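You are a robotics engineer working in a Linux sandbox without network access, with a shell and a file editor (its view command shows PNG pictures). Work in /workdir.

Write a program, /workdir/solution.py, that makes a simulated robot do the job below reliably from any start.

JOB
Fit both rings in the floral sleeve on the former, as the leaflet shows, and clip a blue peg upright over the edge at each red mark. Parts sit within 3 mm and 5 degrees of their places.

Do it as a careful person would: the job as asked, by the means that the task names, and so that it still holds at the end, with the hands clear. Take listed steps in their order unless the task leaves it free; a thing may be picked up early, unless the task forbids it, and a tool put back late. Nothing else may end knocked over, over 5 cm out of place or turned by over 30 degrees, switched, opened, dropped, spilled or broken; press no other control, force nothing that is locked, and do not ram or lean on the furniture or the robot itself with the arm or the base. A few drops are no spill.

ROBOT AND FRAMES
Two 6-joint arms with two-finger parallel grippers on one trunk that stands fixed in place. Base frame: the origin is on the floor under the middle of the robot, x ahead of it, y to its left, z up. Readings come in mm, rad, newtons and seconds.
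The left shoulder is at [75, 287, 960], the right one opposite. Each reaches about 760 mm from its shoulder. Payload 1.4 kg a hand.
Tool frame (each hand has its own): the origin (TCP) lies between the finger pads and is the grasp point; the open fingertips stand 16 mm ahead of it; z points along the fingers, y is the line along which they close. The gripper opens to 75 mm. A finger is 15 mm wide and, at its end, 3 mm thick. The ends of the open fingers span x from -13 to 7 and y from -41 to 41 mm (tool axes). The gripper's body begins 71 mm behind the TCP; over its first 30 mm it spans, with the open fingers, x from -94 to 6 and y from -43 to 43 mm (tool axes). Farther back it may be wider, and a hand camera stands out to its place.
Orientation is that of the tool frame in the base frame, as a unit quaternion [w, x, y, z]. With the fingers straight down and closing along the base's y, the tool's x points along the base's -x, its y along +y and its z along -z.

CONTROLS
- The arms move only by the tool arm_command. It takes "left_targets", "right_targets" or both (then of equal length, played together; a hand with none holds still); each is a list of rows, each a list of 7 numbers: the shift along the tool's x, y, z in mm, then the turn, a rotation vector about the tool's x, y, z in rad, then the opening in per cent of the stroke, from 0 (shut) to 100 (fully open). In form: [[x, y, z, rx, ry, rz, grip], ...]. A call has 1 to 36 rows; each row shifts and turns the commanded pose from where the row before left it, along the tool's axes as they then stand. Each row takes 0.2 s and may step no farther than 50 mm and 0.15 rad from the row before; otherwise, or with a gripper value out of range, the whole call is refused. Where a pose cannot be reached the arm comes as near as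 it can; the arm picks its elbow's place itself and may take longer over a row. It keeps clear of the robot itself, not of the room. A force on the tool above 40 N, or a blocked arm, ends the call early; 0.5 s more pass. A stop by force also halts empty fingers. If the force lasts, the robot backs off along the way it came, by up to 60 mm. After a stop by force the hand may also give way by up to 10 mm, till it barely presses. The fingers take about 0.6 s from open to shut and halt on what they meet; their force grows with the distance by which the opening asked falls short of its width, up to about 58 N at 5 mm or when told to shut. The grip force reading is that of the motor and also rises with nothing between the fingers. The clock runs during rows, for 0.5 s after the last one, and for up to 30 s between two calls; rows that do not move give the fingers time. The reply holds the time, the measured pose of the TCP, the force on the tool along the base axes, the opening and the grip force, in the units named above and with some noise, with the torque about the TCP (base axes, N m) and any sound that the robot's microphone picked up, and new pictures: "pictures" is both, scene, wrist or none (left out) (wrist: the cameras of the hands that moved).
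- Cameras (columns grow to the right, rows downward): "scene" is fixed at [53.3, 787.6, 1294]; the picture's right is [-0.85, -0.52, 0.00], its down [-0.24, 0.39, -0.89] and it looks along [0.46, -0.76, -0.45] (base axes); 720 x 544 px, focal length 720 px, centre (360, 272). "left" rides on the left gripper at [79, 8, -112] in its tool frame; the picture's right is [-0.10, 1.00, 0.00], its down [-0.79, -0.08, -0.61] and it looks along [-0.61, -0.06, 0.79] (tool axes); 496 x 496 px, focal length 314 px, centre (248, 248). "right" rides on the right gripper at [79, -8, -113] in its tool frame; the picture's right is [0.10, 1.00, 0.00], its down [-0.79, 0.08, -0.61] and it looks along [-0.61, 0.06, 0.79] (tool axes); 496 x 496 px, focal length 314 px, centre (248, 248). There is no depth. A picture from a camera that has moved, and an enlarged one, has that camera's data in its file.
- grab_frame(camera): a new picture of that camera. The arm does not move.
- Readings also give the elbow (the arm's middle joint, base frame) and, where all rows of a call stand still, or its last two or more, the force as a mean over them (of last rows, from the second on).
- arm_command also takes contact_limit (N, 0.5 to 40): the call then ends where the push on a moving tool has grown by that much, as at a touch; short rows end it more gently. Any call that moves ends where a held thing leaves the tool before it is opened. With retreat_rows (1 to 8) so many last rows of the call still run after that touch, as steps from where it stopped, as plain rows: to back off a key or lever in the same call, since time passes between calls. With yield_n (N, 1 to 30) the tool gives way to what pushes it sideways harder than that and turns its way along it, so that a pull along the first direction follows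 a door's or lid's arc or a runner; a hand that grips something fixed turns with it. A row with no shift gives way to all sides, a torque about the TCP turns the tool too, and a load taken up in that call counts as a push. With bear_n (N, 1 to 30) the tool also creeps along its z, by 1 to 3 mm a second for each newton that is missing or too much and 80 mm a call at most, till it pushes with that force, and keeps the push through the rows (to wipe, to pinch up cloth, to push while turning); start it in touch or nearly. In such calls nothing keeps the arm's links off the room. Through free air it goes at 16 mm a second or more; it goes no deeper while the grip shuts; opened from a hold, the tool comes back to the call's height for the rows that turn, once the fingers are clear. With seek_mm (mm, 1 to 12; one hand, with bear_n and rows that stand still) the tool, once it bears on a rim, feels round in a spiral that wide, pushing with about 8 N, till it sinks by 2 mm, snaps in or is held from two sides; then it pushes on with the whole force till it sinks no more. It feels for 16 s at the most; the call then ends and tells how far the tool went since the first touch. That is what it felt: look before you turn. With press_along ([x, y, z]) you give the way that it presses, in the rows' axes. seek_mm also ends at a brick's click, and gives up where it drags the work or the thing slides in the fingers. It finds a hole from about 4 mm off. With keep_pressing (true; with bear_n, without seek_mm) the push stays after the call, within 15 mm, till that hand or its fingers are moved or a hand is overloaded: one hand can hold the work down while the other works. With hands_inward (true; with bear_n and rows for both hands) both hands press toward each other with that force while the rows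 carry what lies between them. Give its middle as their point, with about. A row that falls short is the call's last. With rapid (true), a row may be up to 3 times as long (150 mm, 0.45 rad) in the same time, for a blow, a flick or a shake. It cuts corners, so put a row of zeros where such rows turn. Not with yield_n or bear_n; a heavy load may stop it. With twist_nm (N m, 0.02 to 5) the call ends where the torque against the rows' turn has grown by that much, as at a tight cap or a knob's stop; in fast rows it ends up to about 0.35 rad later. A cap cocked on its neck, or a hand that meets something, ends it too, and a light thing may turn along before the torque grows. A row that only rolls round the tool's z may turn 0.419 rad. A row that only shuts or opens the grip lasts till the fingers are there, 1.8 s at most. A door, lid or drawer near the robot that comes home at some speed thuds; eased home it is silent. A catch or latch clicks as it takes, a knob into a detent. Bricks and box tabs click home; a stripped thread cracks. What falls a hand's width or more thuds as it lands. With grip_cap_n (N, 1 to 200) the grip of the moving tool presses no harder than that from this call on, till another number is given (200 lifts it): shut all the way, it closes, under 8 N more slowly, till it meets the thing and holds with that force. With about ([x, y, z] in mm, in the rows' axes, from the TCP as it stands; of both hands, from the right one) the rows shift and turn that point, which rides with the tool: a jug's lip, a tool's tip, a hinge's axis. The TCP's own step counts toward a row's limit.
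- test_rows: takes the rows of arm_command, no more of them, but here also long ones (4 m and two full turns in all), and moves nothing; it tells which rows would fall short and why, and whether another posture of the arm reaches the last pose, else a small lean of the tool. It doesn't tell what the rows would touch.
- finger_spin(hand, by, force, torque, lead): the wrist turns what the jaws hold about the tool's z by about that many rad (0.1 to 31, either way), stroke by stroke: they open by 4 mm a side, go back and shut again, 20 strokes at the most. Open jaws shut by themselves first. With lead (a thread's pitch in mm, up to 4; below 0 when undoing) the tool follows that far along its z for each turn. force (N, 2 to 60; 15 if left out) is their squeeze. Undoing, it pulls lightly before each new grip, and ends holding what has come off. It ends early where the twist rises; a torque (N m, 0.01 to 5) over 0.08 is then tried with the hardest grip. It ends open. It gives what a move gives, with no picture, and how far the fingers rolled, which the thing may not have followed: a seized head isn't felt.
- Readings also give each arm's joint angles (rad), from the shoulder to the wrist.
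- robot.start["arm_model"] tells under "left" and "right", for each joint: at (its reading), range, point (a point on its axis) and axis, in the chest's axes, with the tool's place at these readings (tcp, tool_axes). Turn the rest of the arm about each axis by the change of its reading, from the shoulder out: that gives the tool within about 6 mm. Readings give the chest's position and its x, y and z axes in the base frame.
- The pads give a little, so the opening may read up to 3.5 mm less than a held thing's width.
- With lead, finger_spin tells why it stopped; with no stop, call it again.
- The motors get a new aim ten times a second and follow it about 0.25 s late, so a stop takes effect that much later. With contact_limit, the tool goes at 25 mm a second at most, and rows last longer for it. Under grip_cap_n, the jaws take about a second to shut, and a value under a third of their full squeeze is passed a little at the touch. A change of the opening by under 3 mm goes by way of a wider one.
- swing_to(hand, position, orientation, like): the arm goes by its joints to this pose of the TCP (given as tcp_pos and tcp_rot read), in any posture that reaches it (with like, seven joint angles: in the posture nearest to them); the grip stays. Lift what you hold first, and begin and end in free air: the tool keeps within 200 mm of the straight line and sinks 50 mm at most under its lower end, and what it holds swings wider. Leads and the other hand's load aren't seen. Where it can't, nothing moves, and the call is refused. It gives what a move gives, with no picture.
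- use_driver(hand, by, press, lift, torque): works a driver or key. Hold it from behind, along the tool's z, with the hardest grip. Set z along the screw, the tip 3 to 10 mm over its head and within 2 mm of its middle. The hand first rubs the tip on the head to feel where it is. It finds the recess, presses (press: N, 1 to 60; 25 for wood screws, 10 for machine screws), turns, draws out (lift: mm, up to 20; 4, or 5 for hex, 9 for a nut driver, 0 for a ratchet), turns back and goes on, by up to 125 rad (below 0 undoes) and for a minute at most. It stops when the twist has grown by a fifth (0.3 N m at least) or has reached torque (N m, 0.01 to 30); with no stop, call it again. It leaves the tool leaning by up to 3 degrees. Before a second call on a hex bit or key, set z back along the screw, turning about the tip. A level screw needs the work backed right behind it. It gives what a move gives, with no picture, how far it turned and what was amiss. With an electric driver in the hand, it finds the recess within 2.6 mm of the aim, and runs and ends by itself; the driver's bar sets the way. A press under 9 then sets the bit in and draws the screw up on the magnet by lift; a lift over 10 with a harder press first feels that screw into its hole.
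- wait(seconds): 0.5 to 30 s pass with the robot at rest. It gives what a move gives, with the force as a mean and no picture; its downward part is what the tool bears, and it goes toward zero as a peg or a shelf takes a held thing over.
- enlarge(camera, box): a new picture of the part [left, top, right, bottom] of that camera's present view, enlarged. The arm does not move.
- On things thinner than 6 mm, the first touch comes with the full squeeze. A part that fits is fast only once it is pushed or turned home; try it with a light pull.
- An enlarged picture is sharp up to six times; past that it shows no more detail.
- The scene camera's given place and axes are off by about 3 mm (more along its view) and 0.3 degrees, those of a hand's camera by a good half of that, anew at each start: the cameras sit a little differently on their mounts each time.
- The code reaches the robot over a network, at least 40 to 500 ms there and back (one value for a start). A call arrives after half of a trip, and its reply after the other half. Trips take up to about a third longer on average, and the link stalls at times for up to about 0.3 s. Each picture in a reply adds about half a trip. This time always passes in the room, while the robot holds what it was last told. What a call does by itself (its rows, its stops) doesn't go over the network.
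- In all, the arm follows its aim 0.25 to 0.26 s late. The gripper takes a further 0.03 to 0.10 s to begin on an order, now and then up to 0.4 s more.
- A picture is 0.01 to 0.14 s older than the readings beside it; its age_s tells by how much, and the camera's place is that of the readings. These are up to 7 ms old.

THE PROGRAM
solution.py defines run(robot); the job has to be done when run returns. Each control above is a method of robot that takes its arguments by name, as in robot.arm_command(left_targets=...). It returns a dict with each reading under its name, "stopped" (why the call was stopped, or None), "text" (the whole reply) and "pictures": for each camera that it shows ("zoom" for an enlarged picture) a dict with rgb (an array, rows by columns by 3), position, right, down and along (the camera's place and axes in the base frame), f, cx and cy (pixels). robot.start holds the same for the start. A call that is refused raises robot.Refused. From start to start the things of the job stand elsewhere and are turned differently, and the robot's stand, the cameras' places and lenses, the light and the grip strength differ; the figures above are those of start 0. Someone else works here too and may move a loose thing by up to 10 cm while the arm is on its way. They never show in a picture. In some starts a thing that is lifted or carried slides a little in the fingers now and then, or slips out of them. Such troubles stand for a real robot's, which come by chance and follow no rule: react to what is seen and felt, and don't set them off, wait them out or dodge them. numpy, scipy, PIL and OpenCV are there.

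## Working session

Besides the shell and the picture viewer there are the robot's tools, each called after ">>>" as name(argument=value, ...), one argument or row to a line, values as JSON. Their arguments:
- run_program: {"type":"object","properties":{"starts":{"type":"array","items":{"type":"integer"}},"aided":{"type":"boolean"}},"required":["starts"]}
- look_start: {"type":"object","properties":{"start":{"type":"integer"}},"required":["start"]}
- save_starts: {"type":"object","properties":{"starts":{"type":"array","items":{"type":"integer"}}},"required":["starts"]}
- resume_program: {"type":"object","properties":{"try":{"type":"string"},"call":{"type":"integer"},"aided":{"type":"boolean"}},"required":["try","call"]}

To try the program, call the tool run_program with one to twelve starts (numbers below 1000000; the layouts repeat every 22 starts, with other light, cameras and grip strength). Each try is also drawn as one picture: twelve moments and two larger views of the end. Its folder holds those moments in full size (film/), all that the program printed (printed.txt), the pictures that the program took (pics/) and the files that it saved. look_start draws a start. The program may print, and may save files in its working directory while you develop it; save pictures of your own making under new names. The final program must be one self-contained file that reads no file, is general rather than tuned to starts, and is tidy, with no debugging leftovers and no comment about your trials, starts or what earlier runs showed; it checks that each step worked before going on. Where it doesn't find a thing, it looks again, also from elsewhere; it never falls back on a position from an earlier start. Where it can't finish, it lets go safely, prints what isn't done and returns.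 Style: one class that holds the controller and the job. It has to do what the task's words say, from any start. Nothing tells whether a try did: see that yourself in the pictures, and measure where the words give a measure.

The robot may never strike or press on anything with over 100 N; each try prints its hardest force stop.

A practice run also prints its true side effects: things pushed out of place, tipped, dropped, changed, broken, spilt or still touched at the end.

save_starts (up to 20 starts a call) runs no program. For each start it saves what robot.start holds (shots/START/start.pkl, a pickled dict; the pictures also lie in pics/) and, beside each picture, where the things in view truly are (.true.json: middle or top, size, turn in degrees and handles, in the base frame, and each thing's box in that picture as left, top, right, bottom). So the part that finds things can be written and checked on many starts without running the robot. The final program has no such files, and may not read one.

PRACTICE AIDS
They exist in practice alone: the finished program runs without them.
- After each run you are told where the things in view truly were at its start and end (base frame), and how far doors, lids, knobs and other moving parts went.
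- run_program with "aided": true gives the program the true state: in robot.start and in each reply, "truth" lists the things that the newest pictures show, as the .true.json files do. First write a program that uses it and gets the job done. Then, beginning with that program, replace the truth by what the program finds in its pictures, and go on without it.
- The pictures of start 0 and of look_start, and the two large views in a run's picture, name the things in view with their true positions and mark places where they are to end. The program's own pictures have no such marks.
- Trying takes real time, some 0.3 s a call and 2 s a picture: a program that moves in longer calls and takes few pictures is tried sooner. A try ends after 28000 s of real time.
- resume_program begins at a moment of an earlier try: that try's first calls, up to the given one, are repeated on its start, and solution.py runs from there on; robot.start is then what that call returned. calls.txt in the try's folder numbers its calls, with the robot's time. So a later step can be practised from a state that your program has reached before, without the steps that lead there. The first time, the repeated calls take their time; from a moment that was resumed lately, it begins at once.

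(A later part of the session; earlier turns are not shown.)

>>> run_program(
  starts=[21,20,326,207,244],
  aided=true,
)

```text
start 21: the program ran to its end; ended at 1303 s after 743 calls; force stops 0; side effects: none; picture: runs/057_start21/film.png
truly, at the start (base frame, mm): plain ring middle [479.0, 235.0, 767.0], turned -90.0 degrees; floral sleeve middle [584.0, 80.0, 807.0], turned -90.0 degrees; spoked ring middle [579.0, -350.0, 773.0], turned -90.0 degrees; blue peg middle [412.0, -246.0, 806.0], turned 0.0 degrees; blue peg middle [412.0, -277.0, 806.0], turned 0.0 degrees; blue peg middle [412.0, -308.0, 806.0], turned 0.0 degrees; blue peg middle [412.0, -339.0, 806.0], turned 0.0 degrees; blue peg middle [412.0, -432.0, 806.0], turned 0.0 degrees; blue peg middle [412.0, -463.0, 806.0], turned 0.0 degrees; blue peg middle [412.0, -494.0, 806.0], turned 0.0 degrees; blue peg lever middle [404.0, -494.0, 803.0], turned to 9.7 degrees (shut 0.0, open 15.0); blue peg lever middle [404.0, -463.0, 803.0], turned to 9.7 degrees (shut 0.0, open 15.0); blue peg lever middle [404.0, -432.0, 803.0], turned to 9.7 degrees (shut 0.0, open 15.0); blue peg lever middle [404.0, -401.0, 803.0], turned to 9.7 degrees (shut 0.0, open 15.0); blue peg lever middle [404.0, -370.0, 803.0], turned to 9.7 degrees (shut 0.0, open 15.0); blue peg lever middle [404.0, -246.0, 803.0], turned to 9.7 degrees (shut 0.0, open 15.0)
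truly, at the end (base frame, mm): floral sleeve middle [584.0, -109.0, 830.0], turned -130.0 degrees; spoked ring middle [584.0, -110.0, 888.0], turned -90.0 degrees; blue peg middle [524.0, -160.0, 907.0], turned 114.0 degrees; blue peg middle [657.0, -137.0, 908.0], turned -90.0 degrees; blue peg middle [570.0, -33.0, 906.0], turned 56.0 degrees; blue peg middle [525.0, -59.0, 907.0], turned 73.0 degrees; blue peg middle [624.0, -43.0, 907.0], turned 1.0 degrees; blue peg middle [658.0, -85.0, 907.0], turned -31.0 degrees; blue peg middle [623.0, -178.0, 908.0], turned -154.0 degrees; blue peg middle [570.0, -187.0, 904.0], turned 35.0 degrees; blue peg middle [506.0, -112.0, 906.0], turned 87.0 degrees; blue peg lever middle [531.0, -64.0, 905.0], turned to 11.3 degrees (shut 0.0, open 15.0); blue peg lever middle [572.0, -41.0, 903.0], turned to 11.7 degrees (shut 0.0, open 15.0); blue peg lever middle [530.0, -155.0, 905.0], turned to 10.4 degrees (shut 0.0, open 15.0); blue peg lever middle [620.0, -50.0, 905.0], turned to 10.8 degrees (shut 0.0, open 15.0); blue peg lever middle [572.0, -179.0, 901.0], turned to 11.1 degrees (shut 0.0, open 15.0)
truly, parts that move: blue peg lever turns from 0 (shut) to 15 (open) degrees: 9.7 at the start, 9.7 to 9.7 on the way, 9.7 at the end; blue peg lever turns from 0 (shut) to 15 (open) degrees: 9.7 at the start, 9.6 to 9.7 on the way, 9.6 at the end; blue peg lever turns from 0 (shut) to 15 (open) degrees: 9.7 at the start, 9.6 to 9.7 on the way, 9.6 at the end; blue peg lever turns from 0 (shut) to 15 (open) degrees: 9.7 at the start, 9.6 to 9.7 on the way, 9.6 at the end; blue peg lever turns from 0 (shut) to 15 (open) degrees: 9.7 at the start, 9.6 to 9.7 on the way, 9.6 at the end; blue peg lever turns from 0 (shut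) to 15 (open) degrees: 9.7 at the start, 9.5 to 9.7 on the way, 9.5 at the end; blue peg lever turns from 0 (shut) to 15 (open) degrees: 9.7 at the start, 9.5 to 9.7 on the way, 9.5 at the end; blue peg lever turns from 0 (shut) to 15 (open) degrees: 9.7 at the start, 9.5 to 9.7 on the way, 9.5 at the end
0.   2.5] [-1.6 -1.5 -1.8] 0.89
  rise 0.4
  TRUTH [{'name': 'plain ring', 'centre': [584.0, -110.0, 775.0], 'size': [146.0, 146.0, 3.0], 'yaw': -142.0, 'tilt': 0, 'foot_top_z': [774.0, 777.0]}, {'name': 'floral sleeve', 'centre': [584.0, -109.0, 830.0], 'size': [150.0, 150.0, 110.0], 'yaw': -130.0, 'tilt': 1, 'foot_top_z': [774.0, 886.0]}, {'name': 'spoked ring', 'centre': [584.0, -110.0, 888.0], 'size': [146.0, 146.0, 14.0], 'yaw': -90.0, 'tilt': 0, 'foot_top_z': [881.0, 896.0]}, {'name': 'blue peg', 'centre': [524.0, -160.0, 907.0], 'size': [73.0, 6.0, 9.0], 'yaw': 114.0, 'tilt': 89, 'foot_top_z': [871.0, 944.0]}, {'name': 'blue peg', 'centre': [657.0, -137.0, 908.0], 'size': [73.0, 6.0, 9.0], 'yaw': -90.0, 'tilt': 89, 'foot_top_z': [871.0, 944.0]}, {'name': 'blue peg', 'centre': [570.0, -33.0, 906.0], 'size': [73.0, 6.0, 9.0], 'yaw': 56.0, 'tilt': 89, 'foot_top_z': [870.0, 943.0]}, {'name': 'blue peg', 'centre': [525.0, -59.0, 907.0], 'size': [73.0, 6.0, 9.0], 'yaw': 73.0, 'tilt': 89, 'foot_top_z': [871.0, 944.0]}, {'name': 'blue peg', 'centre': [624.0, -43.0, 907.0], 'size': [73.0, 6.0, 9.0], 'yaw': 1.0, 'tilt': 89, 'foot_top_z': [871.0, 944.0]}, {'name': 'blue peg', 'centre': [658.0, -85.0, 907.0], 'size': [73.0, 6.0, 9.0], 'yaw': -31.0, 'tilt': 89, 'foot_top_z': [871.0, 944.0]}, {'name': 'blue peg', 'centre': [623.0, -178.0, 908.0], 'size': [73.0, 6.0, 9.0], 'yaw': -154.0, 'tilt': 89, 'foot_top_z': [872.0, 945.0]}, {'name': 'blue peg', 'centre': [570.0, -187.0,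 904.0], 'size': [73.0, 6.0, 9.0], 'yaw': 35.0, 'tilt': 90, 'foot_top_z': [867.0, 941.0]}, {'name': 'blue peg', 'centre': [506.0, -112.0, 906.0], 'size': [73.0, 6.0, 9.0], 'yaw': 87.0, 'tilt': 87, 'foot_top_z': [869.0, 943.0]}, {'name': 'blue peg lever', 'centre': [531.0, -64.0, 905.0], 'moves': 'turns', 'axis': [-0.65, -0.76, -0.01], 'pivot': [527.0, -61.0, 911.0], 'now': 11.3, 'shut_open': [0.0, 15.0]}, {'name': 'blue peg lever', 'centre': [572.0, -41.0, 903.0], 'moves': 'turns', 'axis': [-0.99, -0.17, -0.01], 'pivot': [571.0, -36.0, 910.0], 'now': 11.7, 'shut_open': [0.0, 15.0]}, {'name': 'blue peg lever', 'centre': [530.0, -155.0, 905.0], 'moves': 'turns', 'axis': [0.64, -0.77, -0.02], 'pivot': [526.0, -158.0, 911.0], 'now': 10.4, 'shut_open': [0.0, 15.0]}, {'name': 'blue peg lever', 'centre': [620.0, -50.0, 905.0], 'moves': 'turns', 'axis': [-0.86, 0.5, -0.02], 'pivot': [622.0, -46.0, 911.0], 'now': 10.8, 'shut_open': [0.0, 15.0]}]
STEP withdraw ()
Not done: the peg at mark 8 sits amiss.

start 20: the program ran to its end; ended at 665 s after 563 calls; force stops 0; side effects: none; picture: runs/057_start20/film.png
truly, at the start (base frame, mm): plain ring middle [579.0, 385.0, 767.0], turned -90.0 degrees; floral sleeve middle [684.0, 230.0, 807.0], turned -90.0 degrees; spoked ring middle [679.0, -200.0, 773.0], turned -90.0 degrees; blue peg middle [512.0, -127.0, 806.0], turned 0.0 degrees; blue peg middle [512.0, -158.0, 806.0], turned 0.0 degrees; blue peg middle [512.0, -189.0, 806.0], turned 0.0 degrees; blue peg middle [512.0, -220.0, 806.0], turned 0.0 degrees; blue peg middle [512.0, -251.0, 806.0], turned 0.0 degrees; blue peg middle [512.0, -313.0, 806.0], turned 0.0 degrees; blue peg middle [512.0, -344.0, 806.0], turned 0.0 degrees;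 blue peg lever middle [504.0, -344.0, 803.0], turned to 9.7 degrees (shut 0.0, open 15.0); blue peg lever middle [504.0, -313.0, 803.0], turned to 9.7 degrees (shut 0.0, open 15.0); blue peg lever middle [504.0, -96.0, 803.0], turned to 9.7 degrees (shut 0.0, open 15.0); blue peg lever middle [504.0, -282.0, 803.0], turned to 9.7 degrees (shut 0.0, open 15.0); blue peg lever middle [504.0, -127.0, 803.0], turned to 9.7 degrees (shut 0.0, open 15.0); blue peg lever middle [504.0, -251.0, 803.0], turned to 9.7 degrees (shut 0.0, open 15.0)
truly, at the end (base frame, mm): plain ring middle [683.0, 40.0, 775.0], turned 42.0 degrees; floral sleeve middle [689.0, 35.0, 833.0], turned 73.0 degrees; spoked ring middle [691.0, 34.0, 882.0], turned 112.0 degrees; blue peg middle [730.0, 100.0, 911.0], turned 139.0 degrees; blue peg middle [512.0, -127.0, 809.0], turned 180.0 degrees; blue peg middle [512.0, -158.0, 809.0], turned 180.0 degrees; blue peg middle [512.0, -220.0, 809.0], turned 180.0 degrees; blue peg middle [630.0, 82.0, 903.0], turned 83.0 degrees; blue peg middle [674.0, 108.0, 913.0], turned 53.0 degrees; blue peg middle [763.0, 62.0, 907.0], turned 132.0 degrees; blue peg lever middle [637.0, 77.0, 900.0], turned to 12.0 degrees (shut 0.0, open 15.0); blue peg lever middle [676.0, 101.0, 910.0], turned to 9.1 degrees (shut 0.0, open 15.0); blue peg lever middle [505.0, -251.0, 806.0], turned to 8.6 degrees (shut 0.0, open 15.0); blue peg lever middle [505.0, -220.0, 806.0], turned to 8.6 degrees (shut 0.0, open 15.0); blue peg lever middle [505.0, -189.0, 806.0], turned to 8.6 degrees (shut 0.0, open 15.0); blue peg lever middle [505.0, -158.0, 806.0], turned to 8.6 degrees (shut 0.0, open 15.0)
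truly, parts that move: blue peg lever turns from 0 (shut) to 15 (open) degrees: 9.7 at the start, 9.7 to 9.7 on the way, 9.7 at the end; blue peg lever turns from 0 (shut) to 15 (open) degrees: 9.7 at the start, 9.7 to 9.7 on the way, 9.7 at the end; blue peg lever turns from 0 (shut) to 15 (open) degrees: 9.7 at the start, 9.5 to 9.7 on the way, 9.5 at the end; blue peg lever turns from 0 (shut) to 15 (open) degrees: 9.7 at the start, 9.7 to 9.7 on the way, 9.7 at the end; blue peg lever turns from 0 (shut) to 15 (open) degrees: 9.7 at the start, 9.5 to 9.7 on the way, 9.5 at the end; blue peg lever turns from 0 (shut) to 15 (open) degrees: 9.7 at the start, 9.6 to 9.7 on the way, 9.6 at the end; blue peg lever turns from 0 (shut) to 15 (open) degrees: 9.7 at the start, 9.6 to 9.7 on the way, 9.6 at the end; blue peg lever turns from 0 (shut) to 15 (open) degrees: 9.7 at the start, 9.6 to 9.7 on the way, 9.6 at the end
clip_peg: the spoked ring has left its seat
clip_peg: a peg does not get down over the edge
press: an arm was stopped: stopped in row 10 (right hand): the arm was blocked (hand on something outside); the commanded pose is now the measured one
clip_peg: the spoked ring has left its seat
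clip_peg: the spoked ring has left its seat
The job is given up.
Not done: the sleeve is not in its place; the spoked ring is not in its place; the peg at mark 6 sits amiss; the peg at mark 7 sits amiss; mark 1 has no peg; mark 2 has no peg; mark 3 has no peg; mark 4 has no peg; mark 9 has no peg.

start 326: the program ran to its end; ended at 1155 s after 683 calls; force stops 0; side effects: none; picture: runs/057_start326/film.png
truly, at the start (base frame, mm): plain ring middle [579.0, 285.0, 767.0], turned -90.0 degrees; floral sleeve middle [754.0, 175.0, 807.0], turned 81.0 degrees; spoked ring middle [679.0, -300.0, 773.0], turned -90.0 degrees; blue peg middle [512.0, -196.0, 806.0], turned 0.0 degrees; blue peg middle [512.0, -227.0, 806.0], turned 0.0 degrees; blue peg middle [512.0, -258.0, 806.0], turned 0.0 degrees; blue peg middle [512.0, -289.0, 806.0], turned 0.0 degrees; blue peg middle [512.0, -320.0, 806.0], turned 0.0 degrees; blue peg middle [512.0, -351.0, 806.0], turned 0.0 degrees; blue peg middle [512.0, -382.0, 806.0], turned 0.0 degrees; blue peg middle [512.0, -413.0, 806.0], turned 0.0 degrees; blue peg middle [512.0, -444.0, 806.0], turned 0.0 degrees; blue peg lever middle [504.0, -444.0, 803.0], turned to 9.7 degrees (shut 0.0, open 15.0); blue peg lever middle [504.0, -413.0, 803.0], turned to 9.7 degrees (shut 0.0, open 15.0); blue peg lever middle [504.0, -382.0, 803.0], turned to 9.7 degrees (shut 0.0, open 15.0); blue peg lever middle [504.0, -351.0, 803.0], turned to 9.7 degrees (shut 0.0, open 15.0)
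truly, at the end (base frame, mm): plain ring middle [685.0, -60.0, 775.0], turned -134.0 degrees; floral sleeve middle [684.0, -60.0, 830.0], turned 44.0 degrees; spoked ring middle [685.0, -60.0, 888.0], turned -85.0 degrees; blue peg middle [621.0, -15.0, 908.0], turned 140.0 degrees; blue peg middle [665.0, 15.0, 907.0], turned -179.0 degrees; blue peg middle [717.0, 10.0, 907.0], turned 124.0 degrees; blue peg middle [755.0, -27.0, 907.0], turned 81.0 degrees; blue peg middle [760.0, -80.0, 906.0], turned 62.0 degrees; blue peg middle [730.0, -123.0, 907.0], turned 27.0 degrees; blue peg middle [678.0, -138.0, 904.0], turned 176.0 degrees; blue peg middle [629.0, -115.0, 906.0], turned -41.0 degrees; blue peg middle [606.0, -68.0, 908.0], turned -83.0 degrees; blue peg lever middle [635.0, -110.0, 903.0], turned to 12.0 degrees (shut 0.0, open 15.0); blue peg lever middle [627.0, -19.0, 905.0], turned to 11.5 degrees (shut 0.0, open 15.0); blue peg lever middle [667.0, 8.0, 904.0], turned to 11.1 degrees (shut 0.0, open 15.0); blue peg lever middle [678.0, -130.0, 902.0], turned to 11.8 degrees (shut 0.0, open 15.0)
truly, parts that move: blue peg lever turns from 0 (shut) to 15 (open) degrees: 9.7 at the start, 9.7 to 9.7 on the way, 9.7 at the end; blue peg lever turns from 0 (shut) to 15 (open) degrees: 9.7 at the start, 9.7 to 9.7 on the way, 9.7 at the end; blue peg lever turns from 0 (shut) to 15 (open) degrees: 9.7 at the start, 9.7 to 9.7 on the way, 9.7 at the end; blue peg lever turns from 0 (shut) to 15 (open) degrees: 9.7 at the start, 9.6 to 9.7 on the way, 9.6 at the end; blue peg lever turns from 0 (shut) to 15 (open) degrees: 9.7 at the start, 9.6 to 9.7 on the way, 9.6 at the end; blue peg lever turns from 0 (shut) to 15 (open) degrees: 9.7 at the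 start, 9.6 to 9.7 on the way, 9.6 at the end; blue peg lever turns from 0 (shut) to 15 (open) degrees: 9.7 at the start, 9.6 to 9.7 on the way, 9.6 at the end; blue peg lever turns from 0 (shut) to 15 (open) degrees: 9.7 at the start, 9.5 to 9.7 on the way, 9.5 at the end
345 [-0.6  0.7  0.3] [ 1.4 -1.3 -5.2] 0.79
  rise -0.3
  TRUTH [{'name': 'plain ring', 'centre': [685.0, -60.0, 775.0], 'size': [146.0, 146.0, 3.0], 'yaw': -134.0, 'tilt': 0, 'foot_top_z': [774.0, 777.0]}, {'name': 'floral sleeve', 'centre': [684.0, -60.0, 830.0], 'size': [150.0, 150.0, 110.0], 'yaw': 44.0, 'tilt': 0, 'foot_top_z': [774.0, 885.0]}, {'name': 'spoked ring', 'centre': [685.0, -60.0, 888.0], 'size': [146.0, 146.0, 14.0], 'yaw': -85.0, 'tilt': 0, 'foot_top_z': [881.0, 895.0]}, {'name': 'blue peg', 'centre': [621.0, -15.0, 908.0], 'size': [73.0, 6.0, 9.0], 'yaw': 140.0, 'tilt': 90, 'foot_top_z': [871.0, 944.0]}, {'name': 'blue peg', 'centre': [665.0, 15.0, 907.0], 'size': [73.0, 6.0, 9.0], 'yaw': -179.0, 'tilt': 92, 'foot_top_z': [870.0, 943.0]}, {'name': 'blue peg', 'centre': [717.0, 10.0, 907.0], 'size': [73.0, 6.0, 9.0], 'yaw': 124.0, 'tilt': 91, 'foot_top_z': [870.0, 943.0]}, {'name': 'blue peg', 'centre': [755.0, -27.0, 907.0], 'size': [73.0, 6.0, 9.0], 'yaw': 81.0, 'tilt': 91, 'foot_top_z': [870.0, 943.0]}, {'name': 'blue peg', 'centre': [760.0, -80.0, 906.0], 'size': [73.0, 6.0, 9.0], 'yaw': 62.0, 'tilt': 92, 'foot_top_z': [870.0, 943.0]}, {'name': 'blue peg', 'centre': [730.0, -123.0, 907.0], 'size': [73.0, 6.0, 9.0], 'yaw': 27.0, 'tilt': 91, 'foot_top_z': [870.0, 943.0]}, {'name': 'blue peg', 'centre': [678.0, -138.0, 904.0], 'size': [73.0, 6.0, 9.0], 'yaw': 176.0, 'tilt': 89, 'foot_top_z': [868.0, 941.0]}, {'name': 'blue peg', 'centre': [629.0, -115.0, 906.0], 'size': [73.0, 6.0, 9.0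], 'yaw': -41.0, 'tilt': 91, 'foot_top_z': [869.0, 943.0]}, {'name': 'blue peg', 'centre': [606.0, -68.0, 908.0], 'size': [73.0, 6.0, 9.0], 'yaw': -83.0, 'tilt': 92, 'foot_top_z': [871.0, 944.0]}, {'name': 'blue peg lever', 'centre': [635.0, -110.0, 903.0], 'moves': 'turns', 'axis': [0.7, -0.71, 0.03], 'pivot': [631.0, -113.0, 909.0], 'now': 12.0, 'shut_open': [0.0, 15.0]}, {'name': 'blue peg lever', 'centre': [627.0, -19.0, 905.0], 'moves': 'turns', 'axis': [-0.58, -0.81, 0.0], 'pivot': [623.0, -17.0, 911.0], 'now': 11.5, 'shut_open': [0.0, 15.0]}, {'name': 'blue peg lever', 'centre': [667.0, 8.0, 904.0], 'moves': 'turns', 'axis': [-0.97, -0.25, 0.03], 'pivot': [666.0, 12.0, 910.0], 'now': 11.1, 'shut_open': [0.0, 15.0]}, {'name': 'blue peg lever', 'centre': [678.0, -130.0, 902.0], 'moves': 'turns', 'axis': [1.0, -0.09, -0.02], 'pivot': [678.0, -135.0, 908.0], 'now': 11.8, 'shut_open': [0.0, 15.0]}]
STEP withdraw ()
Not done: the peg at mark 5 sits amiss.

start 207: the program ran to its end; ended at 165 s after 176 calls; force stops 0; side effects: none; picture: runs/057_start207/film.png
truly, at the start (base frame, mm): plain ring middle [479.0, 235.0, 767.0], turned -90.0 degrees; floral sleeve middle [584.0, 80.0, 807.0], turned -90.0 degrees; spoked ring middle [579.0, -350.0, 773.0], turned -90.0 degrees; blue peg middle [412.0, -246.0, 806.0], turned 0.0 degrees; blue peg middle [412.0, -277.0, 806.0], turned 0.0 degrees; blue peg middle [412.0, -308.0, 806.0], turned 0.0 degrees; blue peg middle [412.0, -339.0, 806.0], turned 0.0 degrees; blue peg middle [412.0, -370.0, 806.0], turned 0.0 degrees; blue peg middle [412.0, -401.0, 806.0], turned 0.0 degrees; blue peg middle [412.0, -432.0, 806.0], turned 0.0 degrees; blue peg middle [412.0, -463.0, 806.0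], turned 0.0 degrees; blue peg middle [412.0, -494.0, 806.0], turned 0.0 degrees; blue peg lever middle [404.0, -494.0, 803.0], turned to 9.7 degrees (shut 0.0, open 15.0); blue peg lever middle [404.0, -463.0, 803.0], turned to 9.7 degrees (shut 0.0, open 15.0); blue peg lever middle [404.0, -432.0, 803.0], turned to 9.7 degrees (shut 0.0, open 15.0); blue peg lever middle [404.0, -401.0, 803.0], turned to 9.7 degrees (shut 0.0, open 15.0)
truly, at the end (base frame, mm): plain ring middle [481.0, 236.0, 767.0], turned -91.0 degrees; floral sleeve middle [584.0, 80.0, 807.0], turned -90.0 degrees; spoked ring middle [579.0, -350.0, 773.0], turned -90.0 degrees; blue peg middle [412.0, -246.0, 806.0], turned 0.0 degrees; blue peg middle [412.0, -277.0, 806.0], turned 0.0 degrees; blue peg middle [412.0, -308.0, 806.0], turned 0.0 degrees; blue peg middle [412.0, -339.0, 806.0], turned 0.0 degrees; blue peg middle [412.0, -370.0, 806.0], turned 0.0 degrees; blue peg middle [412.0, -401.0, 806.0], turned 0.0 degrees; blue peg middle [412.0, -432.0, 806.0], turned 0.0 degrees; blue peg middle [412.0, -463.0, 806.0], turned 0.0 degrees; blue peg middle [412.0, -494.0, 806.0], turned 0.0 degrees; blue peg lever middle [404.0, -339.0, 804.0], turned to 9.4 degrees (shut 0.0, open 15.0); blue peg lever middle [404.0, -370.0, 804.0], turned to 9.4 degrees (shut 0.0, open 15.0); blue peg lever middle [404.0, -308.0, 804.0], turned to 9.4 degrees (shut 0.0, open 15.0); blue peg lever middle [404.0, -401.0, 804.0], turned to 9.4 degrees (shut 0.0, open 15.0)
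truly, parts that move: blue peg lever turns from 0 (shut) to 15 (open) degrees: 9.7 at the start, 9.7 to 9.7 on the way, 9.7 at the end; blue peg lever turns from 0 (shut) to 15 (open) degrees: 9.7 at the start, 9.7 to 9.7 on the way, 9.7 at the end; blue peg lever turns from 0 (shut) to 15 (open) degrees: 9.7 at the start, 9.7 to 9.7 on the way, 9.7 at the end; blue peg lever turns from 0 (shut) to 15 (open) degrees: 9.7 at the start, 9.7 to 9.7 on the way, 9.7 at the end; blue peg lever turns from 0 (shut) to 15 (open) degrees: 9.7 at the start, 9.7 to 9.7 on the way, 9.7 at the end; blue peg lever turns from 0 (shut) to 15 (open) degrees: 9.7 at the start, 9.5 to 9.7 on the way, 9.5 at the end; blue peg lever turns from 0 (shut) to 15 (open) degrees: 9.7 at the start, 9.7 to 9.7 on the way, 9.7 at the end; blue peg lever turns from 0 (shut) to 15 (open) degrees: 9.7 at the start, 9.5 to 9.7 on the way, 9.5 at the end
fit_plain_ring: the plain ring does not line up
fit_plain_ring: the plain ring does not line up
fit_plain_ring: the plain ring is not seen in the fingers
fit_plain_ring: the plain ring is not seen in the fingers
The job is given up.
Not done: the plain ring is not in its place; the sleeve is not in its place; the spoked ring is not in its place; mark 1 has no peg; mark 2 has no peg; mark 3 has no peg; mark 4 has no peg; mark 5 has no peg; mark 6 has no peg; mark 7 has no peg; mark 8 has no peg; mark 9 has no peg.

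start 244: the program ran to its end; ended at 1216 s after 718 calls; force stops 0; side effects: none; picture: runs/057_start244/film.png
truly, at the start (base frame, mm): plain ring middle [529.0, 335.0, 767.0], turned -90.0 degrees; floral sleeve middle [634.0, 180.0, 807.0], turned -90.0 degrees; spoked ring middle [629.0, -250.0, 773.0], turned -90.0 degrees; blue peg middle [462.0, -146.0, 806.0], turned 0.0 degrees; blue peg middle [462.0, -177.0, 806.0], turned 0.0 degrees; blue peg middle [462.0, -208.0, 806.0], turned 0.0 degrees; blue peg middle [462.0, -239.0, 806.0], turned 0.0 degrees; blue peg middle [462.0, -270.0, 806.0], turned 0.0 degrees; blue peg middle [462.0, -301.0, 806.0], turned 0.0 degrees; blue peg middle [462.0, -332.0, 806.0], turned 0.0 degrees; blue peg middle [462.0, -363.0, 806.0], turned 0.0 degrees; blue peg middle [462.0, -394.0, 806.0], turned 0.0 degrees; blue peg lever middle [454.0, -394.0, 803.0], turned to 9.7 degrees (shut 0.0, open 15.0); blue peg lever middle [454.0, -363.0, 803.0], turned to 9.7 degrees (shut 0.0, open 15.0); blue peg lever middle [454.0, -332.0, 803.0], turned to 9.7 degrees (shut 0.0, open 15.0); blue peg lever middle [454.0, -146.0, 803.0], turned to 9.7 degrees (shut 0.0, open 15.0)
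truly, at the end (base frame, mm): plain ring middle [635.0, -9.0, 775.0], turned -146.0 degrees; floral sleeve middle [635.0, -9.0, 830.0], turned -130.0 degrees; spoked ring middle [635.0, -9.0, 888.0], turned -90.0 degrees; blue peg middle [575.0, -60.0, 908.0], turned -33.0 degrees; blue peg middle [707.0, -37.0, 905.0], turned -11.0 degrees; blue peg middle [622.0, 68.0, 908.0], turned 93.0 degrees; blue peg middle [575.0, 41.0, 907.0], turned 47.0 degrees; blue peg middle [673.0, 59.0, 907.0], turned 5.0 degrees; blue peg middle [707.0, 18.0, 908.0], turned -34.0 degrees; blue peg middle [675.0, -76.0, 907.0], turned -135.0 degrees; blue peg middle [621.0, -86.0, 905.0], turned 163.0 degrees; blue peg middle [556.0, -8.0, 906.0], turned -75.0 degrees; blue peg lever middle [581.0, 36.0, 904.0], turned to 11.5 degrees (shut 0.0, open 15.0); blue peg lever middle [623.0, 60.0, 905.0], turned to 10.9 degrees (shut 0.0, open 15.0); blue peg lever middle [622.0, -78.0, 902.0], turned to 11.0 degrees (shut 0.0, open 15.0); blue peg lever middle [581.0, -55.0, 905.0], turned to 10.3 degrees (shut 0.0, open 15.0)
truly, parts that move: blue peg lever turns from 0 (shut) to 15 (open) degrees: 9.7 at the start, 9.7 to 9.7 on the way, 9.7 at the end; blue peg lever turns from 0 (shut) to 15 (open) degrees: 9.7 at the start, 9.7 to 9.7 on the way, 9.7 at the end; blue peg lever turns from 0 (shut) to 15 (open) degrees: 9.7 at the start, 9.7 to 9.7 on the way, 9.7 at the end; blue peg lever turns from 0 (shut) to 15 (open) degrees: 9.7 at the start, 9.5 to 9.7 on the way, 9.5 at the end; blue peg lever turns from 0 (shut) to 15 (open) degrees: 9.7 at the start, 9.6 to 9.7 on the way, 9.6 at the end; blue peg lever turns from 0 (shut) to 15 (open) degrees: 9.7 at the start, 9.6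 to 9.7 on the way, 9.6 at the end; blue peg lever turns from 0 (shut) to 15 (open) degrees: 9.7 at the start, 9.6 to 9.7 on the way, 9.6 at the end; blue peg lever turns from 0 (shut) to 15 (open) degrees: 9.7 at the start, 9.5 to 9.7 on the way, 9.5 at the end
0.6  1.1  2.8] [ 0.1 -1.1  4.6] 0.78
  est 8 340 [-0.8 -1.4  0.4] [ 0.9 -0.7 -3.7] 0.87
  rise 1.2
  TRUTH [{'name': 'plain ring', 'centre': [635.0, -9.0, 775.0], 'size': [146.0, 146.0, 3.0], 'yaw': -146.0, 'tilt': 0, 'foot_top_z': [774.0, 777.0]}, {'name': 'floral sleeve', 'centre': [635.0, -9.0, 830.0], 'size': [150.0, 150.0, 110.0], 'yaw': -130.0, 'tilt': 1, 'foot_top_z': [774.0, 886.0]}, {'name': 'spoked ring', 'centre': [635.0, -9.0, 888.0], 'size': [146.0, 146.0, 14.0], 'yaw': -90.0, 'tilt': 0, 'foot_top_z': [881.0, 895.0]}, {'name': 'blue peg', 'centre': [575.0, -60.0, 908.0], 'size': [73.0, 6.0, 9.0], 'yaw': -33.0, 'tilt': 91, 'foot_top_z': [871.0, 945.0]}, {'name': 'blue peg', 'centre': [707.0, -37.0, 905.0], 'size': [73.0, 6.0, 9.0], 'yaw': -11.0, 'tilt': 90, 'foot_top_z': [869.0, 942.0]}, {'name': 'blue peg', 'centre': [622.0, 68.0, 908.0], 'size': [73.0, 6.0, 9.0], 'yaw': 93.0, 'tilt': 90, 'foot_top_z': [871.0, 945.0]}, {'name': 'blue peg', 'centre': [575.0, 41.0, 907.0], 'size': [73.0, 6.0, 9.0], 'yaw': 47.0, 'tilt': 89, 'foot_top_z': [870.0, 943.0]}, {'name': 'blue peg', 'centre': [673.0, 59.0, 907.0], 'size': [73.0, 6.0, 9.0], 'yaw': 5.0, 'tilt': 89, 'foot_top_z': [870.0, 943.0]}, {'name': 'blue peg', 'centre': [707.0, 18.0, 908.0], 'size': [73.0, 6.0, 9.0], 'yaw': -34.0, 'tilt': 89, 'foot_top_z': [871.0, 945.0]}, {'name': 'blue peg', 'centre': [675.0, -76.0, 907.0], 'size': [73.0, 6.0, 9.0], 'yaw': -135.0, 'tilt': 89, 'foot_top_z': [871.0, 944.0]}, {'name': 'blue peg', 'centre': [621.0, -86.0, 905.0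], 'size': [73.0, 6.0, 9.0], 'yaw': 163.0, 'tilt': 89, 'foot_top_z': [868.0, 941.0]}, {'name': 'blue peg', 'centre': [556.0, -8.0, 906.0], 'size': [73.0, 6.0, 9.0], 'yaw': -75.0, 'tilt': 91, 'foot_top_z': [870.0, 943.0]}, {'name': 'blue peg lever', 'centre': [581.0, 36.0, 904.0], 'moves': 'turns', 'axis': [-0.64, -0.77, -0.01], 'pivot': [577.0, 39.0, 910.0], 'now': 11.5, 'shut_open': [0.0, 15.0]}, {'name': 'blue peg lever', 'centre': [623.0, 60.0, 905.0], 'moves': 'turns', 'axis': [-0.98, -0.18, 0.0], 'pivot': [622.0, 65.0, 912.0], 'now': 10.9, 'shut_open': [0.0, 15.0]}, {'name': 'blue peg lever', 'centre': [622.0, -78.0, 902.0], 'moves': 'turns', 'axis': [0.99, -0.17, -0.02], 'pivot': [622.0, -83.0, 908.0], 'now': 11.0, 'shut_open': [0.0, 15.0]}, {'name': 'blue peg lever', 'centre': [581.0, -55.0, 905.0], 'moves': 'turns', 'axis': [0.64, -0.77, 0.02], 'pivot': [578.0, -58.0, 911.0], 'now': 10.3, 'shut_open': [0.0, 15.0]}]
STEP withdraw ()
Done.
```

```bash
cd /workdir && cp final_v1.py solution.py && for d in runs/057_*; do echo == $d; grep -v TRUTH $d/printed.txt; done; grep -m1 TRUTH runs/057_start21/printed.txt | head -c 900
```

```text
== runs/057_start20
clip_peg: the spoked ring has left its seat
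clip_peg: a peg does not get down over the edge
press: an arm was stopped: stopped in row 10 (right hand): the arm was blocked (hand on something outside); the commanded pose is now the measured one
clip_peg: the spoked ring has left its seat
clip_peg: the spoked ring has left its seat
The job is given up.
Not done: the sleeve is not in its place; the spoked ring is not in its place; the peg at mark 6 sits amiss; the peg at mark 7 sits amiss; mark 1 has no peg; mark 2 has no peg; mark 3 has no peg; mark 4 has no peg; mark 9 has no peg.
== runs/057_start207
fit_plain_ring: the plain ring does not line up
fit_plain_ring: the plain ring does not line up
fit_plain_ring: the plain ring is not seen in the fingers
fit_plain_ring: the plain ring is not seen in the fingers
The job is given up.
Not done: the plain ring is not in its place; the sleeve is not in its place; the spoked ring is not in its place; mark 1 has no peg; mark 2 has no peg; mark 3 has no peg; mark 4 has no peg; mark 5 has no peg; mark 6 has no peg; mark 7 has no peg; mark 8 has no peg; mark 9 has no peg.
== runs/057_start21
STEP press_home (True,)
STEP inspect ()
  est 0 20 [-0.4 -0.6  1. ] [-1.  -0.5  0.7] 0.8
  est 1 60 [ 0.5 -0.6  0.6] [-1.7  0.8 -2.4] 0.97
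  est 2 100 [ 0.9  0.9 -0.9] [-1.   1.   0.3] 0.82
  est 3 140 [ 0.9 -0.7  0.7] [-0.8  0.6  3.4] 0.96
  est 4 180 [ 0.6 -1.2  3. ] [ 0.2  0.1 -0.5] 0.78
  est 5 220 [ 0.4 -0.4  1.5] [-1.2  0.3  2.3] 0.93
  est 6 260 [-0.6 -0.3  0.2] [-0.8  0.2 -1.2] 0.98
  est 7 300 [-1.3 -0.2  2.4] [-1.2 -0.7 -0.6] 0.66
  est 8 340 [-0.9 -0.5  1. ] [-0.6 -1.3 -2.3] 0.92
  rise 0.5
ways 4 [(36, 'right', -1), (56, 'left', 1), (1270, 'right', 1), (1433, 'left', -1)]
ways 5 [(36, 'right', 1), (54, 'left', 1), (1272, 'right', -1), (1591, 'left', -1)]
ways 6 [(36, 'right', 1), (1137, 'left', 1), (1435, 'right', -1), (1683, 'left', -1)]
STEP clip_peg ('right', 4, -1)
STEP clip_peg ('right', 5, 1)
STEP clip_peg ('right', 6, 1)
STEP press_home (True,)
STEP inspect ()
  est 0 20 [-0.5 -1.   2.2] [-1.7 -1.4 -1.5] 0.8
  est 1 60 [ 0.3 -0.8  1.9] [-1.5  0.5 -1.1] 0.91
  est 2 100 [0.4 0.8 0.1] [-1.1  0.5  0.3] 0.85
  est 3 140 [ 0.6 -0.9  1.8] [-0.5  0.4  3.5] 0.94
  est 4 180 [1.1 0.6 0.5] [-1.7  2.  -1.7] 0.88
  est 5 220 [ 0.5 -0.   2.5] [-1.3  0.2  1.7] 0.89
  est 6 260 [-0.1  0.5 -1. ] [ 0.6  0.1 -0.1] 0.96
  est 7 300 [-1.   0.1  3.6] [-1.1 -0.6 -0.3] 0.64
  est 8 340 [-0.8 -0.   2.5] [-1.6 -1.5 -1.8] 0.89
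  rise 0.4
STEP withdraw ()
Not done: the peg at mark 8 sits amiss.
== runs/057_start244
STEP press_home (True,)
STEP inspect ()
  est 0 20 [-0.1  0.9  0.9] [-1.3 -1.4  7.2] 0.79
  est 1 60 [ 0.2  1.2 -0.3] [-0.9 -0.4 -0.4] 0.94
  est 2 100 [ 0.5 -0.2  1.1] [-0.4  0.5 -1.9] 0.98
  est 3 140 [ 0.8  0.9 -1.2] [-1.7  1.6 -0.9] 0.72
  est 4 180 [ 0.6  1.9 -0.5] [-2.5  0.3  0.2] 0.84
  est 5 220 [-0.1  0.4 -0.8] [-0.7  0.6 -0.5] 0.98
  est 6 260 [-0.6  0.2 -0.2] [ 0.4 -0.4 -0.6] 0.9
  est 7 300 [-0.8  0.8  0.4] [ 0.3 -0.5  1.9] 0.82
  est 8 340 [-0.7 -1.5 -1.4] [ 1.4 -0.3 -1.8] 0.97
  rise 0.8
ways 4 [(60, 'left', 1), (62, 'right', -1), (1356, 'right', 1), (1374, 'left', -1)]
ways 5 [(50, 'left', 1), (1169, 'right', 1), (1297, 'right', -1), (1544, 'left', -1)]
ways 6 [(46, 'right', 1), (80, 'left', 1), (1477, 'right', -1), (1655, 'left', -1)]
STEP clip_peg ('left', 4, 1)
STEP clip_peg ('left', 5, 1)
STEP clip_peg ('right', 6, 1)
STEP press_home (True,)
STEP inspect ()
  est 0 20 [-0.7  1.1  2.8] [ 0.  -2.9  6. ] 0.92
  est 1 60 [-0.4  1.1  1.2] [-1.6 -1.1  0.4] 0.85
  est 2 100 [-0.  -0.4  2.6] [-0.9  0.2  0.9] 0.91
  est 3 140 [ 0.9 -0.2  2.2] [-0.2  1.4 -3.4] 0.86
  est 4 180 [1.  1.4 2.5] [-1.6  0.9 -0.6] 0.9
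  est 5 220 [0.1 1.1 2.9] [0.2 1.1 0.7] 0.98
  est 6 260 [ 0.1 -0.1 -0.4] [-1.  -0.1  0.6] 0.95
  est 7 300 [-0.6  1.1  2.8] [ 0.1 -1.1  4.6] 0.78
  est 8 340 [-0.8 -1.4  0.4] [ 0.9 -0.7 -3.7] 0.87
  rise 1.2
STEP withdraw ()
Done.
== runs/057_start326
STEP press_home (True,)
STEP inspect ()
  est 0 25 [-0.3  1.   0.7] [ 0.2 -1.7  1.5] 0.78
  est 1 65 [0.1 1.  0.9] [-0.2 -0.6 -3.5] 0.79
  est 2 105 [ 0.7  0.1 -0.1] [ 0.3  1.  -2.6] 0.69
  est 3 145 [0.3 0.3 1.3] [-1.6  0.7  0.5] 0.73
  est 4 185 [0.8 0.4 1.8] [2.  0.9 0.1] 0.76
  est 5 225 [ 0.4  0.4 -0.5] [1.7 1.  2.8] 0.85
  est 6 265 [-1.   1.   1.4] [ 1.5 -0.2 -2.4] 0.89
  est 7 305 [-0.9  1.   1.3] [1.6 0.3 1.4] 0.75
  est 8 345 [-0.8  0.7  0.2] [ 1.4 -1.3 -4.3] 0.88
  rise 1.0
ways 4 [(112, 'left', 1), (1178, 'right', -1), (1350, 'right', 1), (1528, 'left', -1)]
ways 5 [(77, 'left', 1), (112, 'right', 1), (1381, 'right', -1), (1696, 'left', -1)]
ways 6 [(53, 'right', 1), (1224, 'left', 1), (1555, 'right', -1), (1796, 'left', -1)]
STEP clip_peg ('left', 5, 1)
STEP clip_peg ('right', 6, 1)
STEP press_home (True,)
STEP inspect ()
  est 0 25 [0.6 0.9 0.5] [ 0.5 -2.4  1.3] 0.77
  est 1 65 [1.1 0.9 1.2] [-0.2 -0.3 -3.3] 0.76
  est 2 105 [1.3 0.4 1.5] [ 1.8 -0.5 -1.9] 0.76
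  est 3 145 [0.1 0.5 2.9] [-0.4  0.1 -0.1] 0.61
  est 4 185 [ 0.3 -0.1  3.1] [2.6 0.7 1.1] 0.68
  est 5 225 [-0.6 -1.   0.1] [2.  0.4 0.3] 0.71
  est 6 265 [-0.7  0.1 -0.8] [-0.6 -0.1 -0.5] 0.88
  est 7 305 [-1.1  1.2  2.1] [1.6 0.  3.1] 0.75
  est 8 345 [-0.6  0.7  0.3] [ 1.4 -1.3 -5.2] 0.79
  rise -0.3
STEP withdraw ()
Not done: the peg at mark 5 sits amiss.
  TRUTH [{'name': 'plain ring', 'centre': [584.0, -110.0, 775.0], 'size': [146.0, 146.0, 3.0], 'yaw': -142.0, 'tilt': 0, 'foot_top_z': [774.0, 777.0]}, {'name': 'floral sleeve', 'centre': [584.0, -109.0, 830.0], 'size': [150.0, 150.0, 110.0], 'yaw': -130.0, 'tilt': 1, 'foot_top_z': [774.0, 886.0]}, {'name': 'spoked ring', 'centre': [584.0, -110.0, 888.0], 'size': [146.0, 146.0, 14.0], 'yaw': -90.0, 'tilt': 0, 'foot_top_z': [881.0, 896.0]}, {'name': 'blue peg', 'centre': [523.0, -160.0, 906.0], 'size': [73.0, 6.0, 9.0], 'yaw': 112.0, 'tilt': 89, 'foot_top_z': [870.0, 943.0]}, {'name': 'blue peg', 'centre': [657.0, -137.0, 906.0], 'size': [73.0, 6.0, 9.0], 'yaw': -62.0, 'tilt': 90, 'foot_top_z': [870.0, 943.0]}, {'name': 'blue peg', 'centre': [570.0, -33.0, 905.0], 'size': [73.0, 6.0, 9.0], 'yaw': 52.0, 'tilt': 89, 'foot_top_z': [869.0, 942.0]}, {'name': 'blue peg', 'centre': [525.0, -58.0
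```

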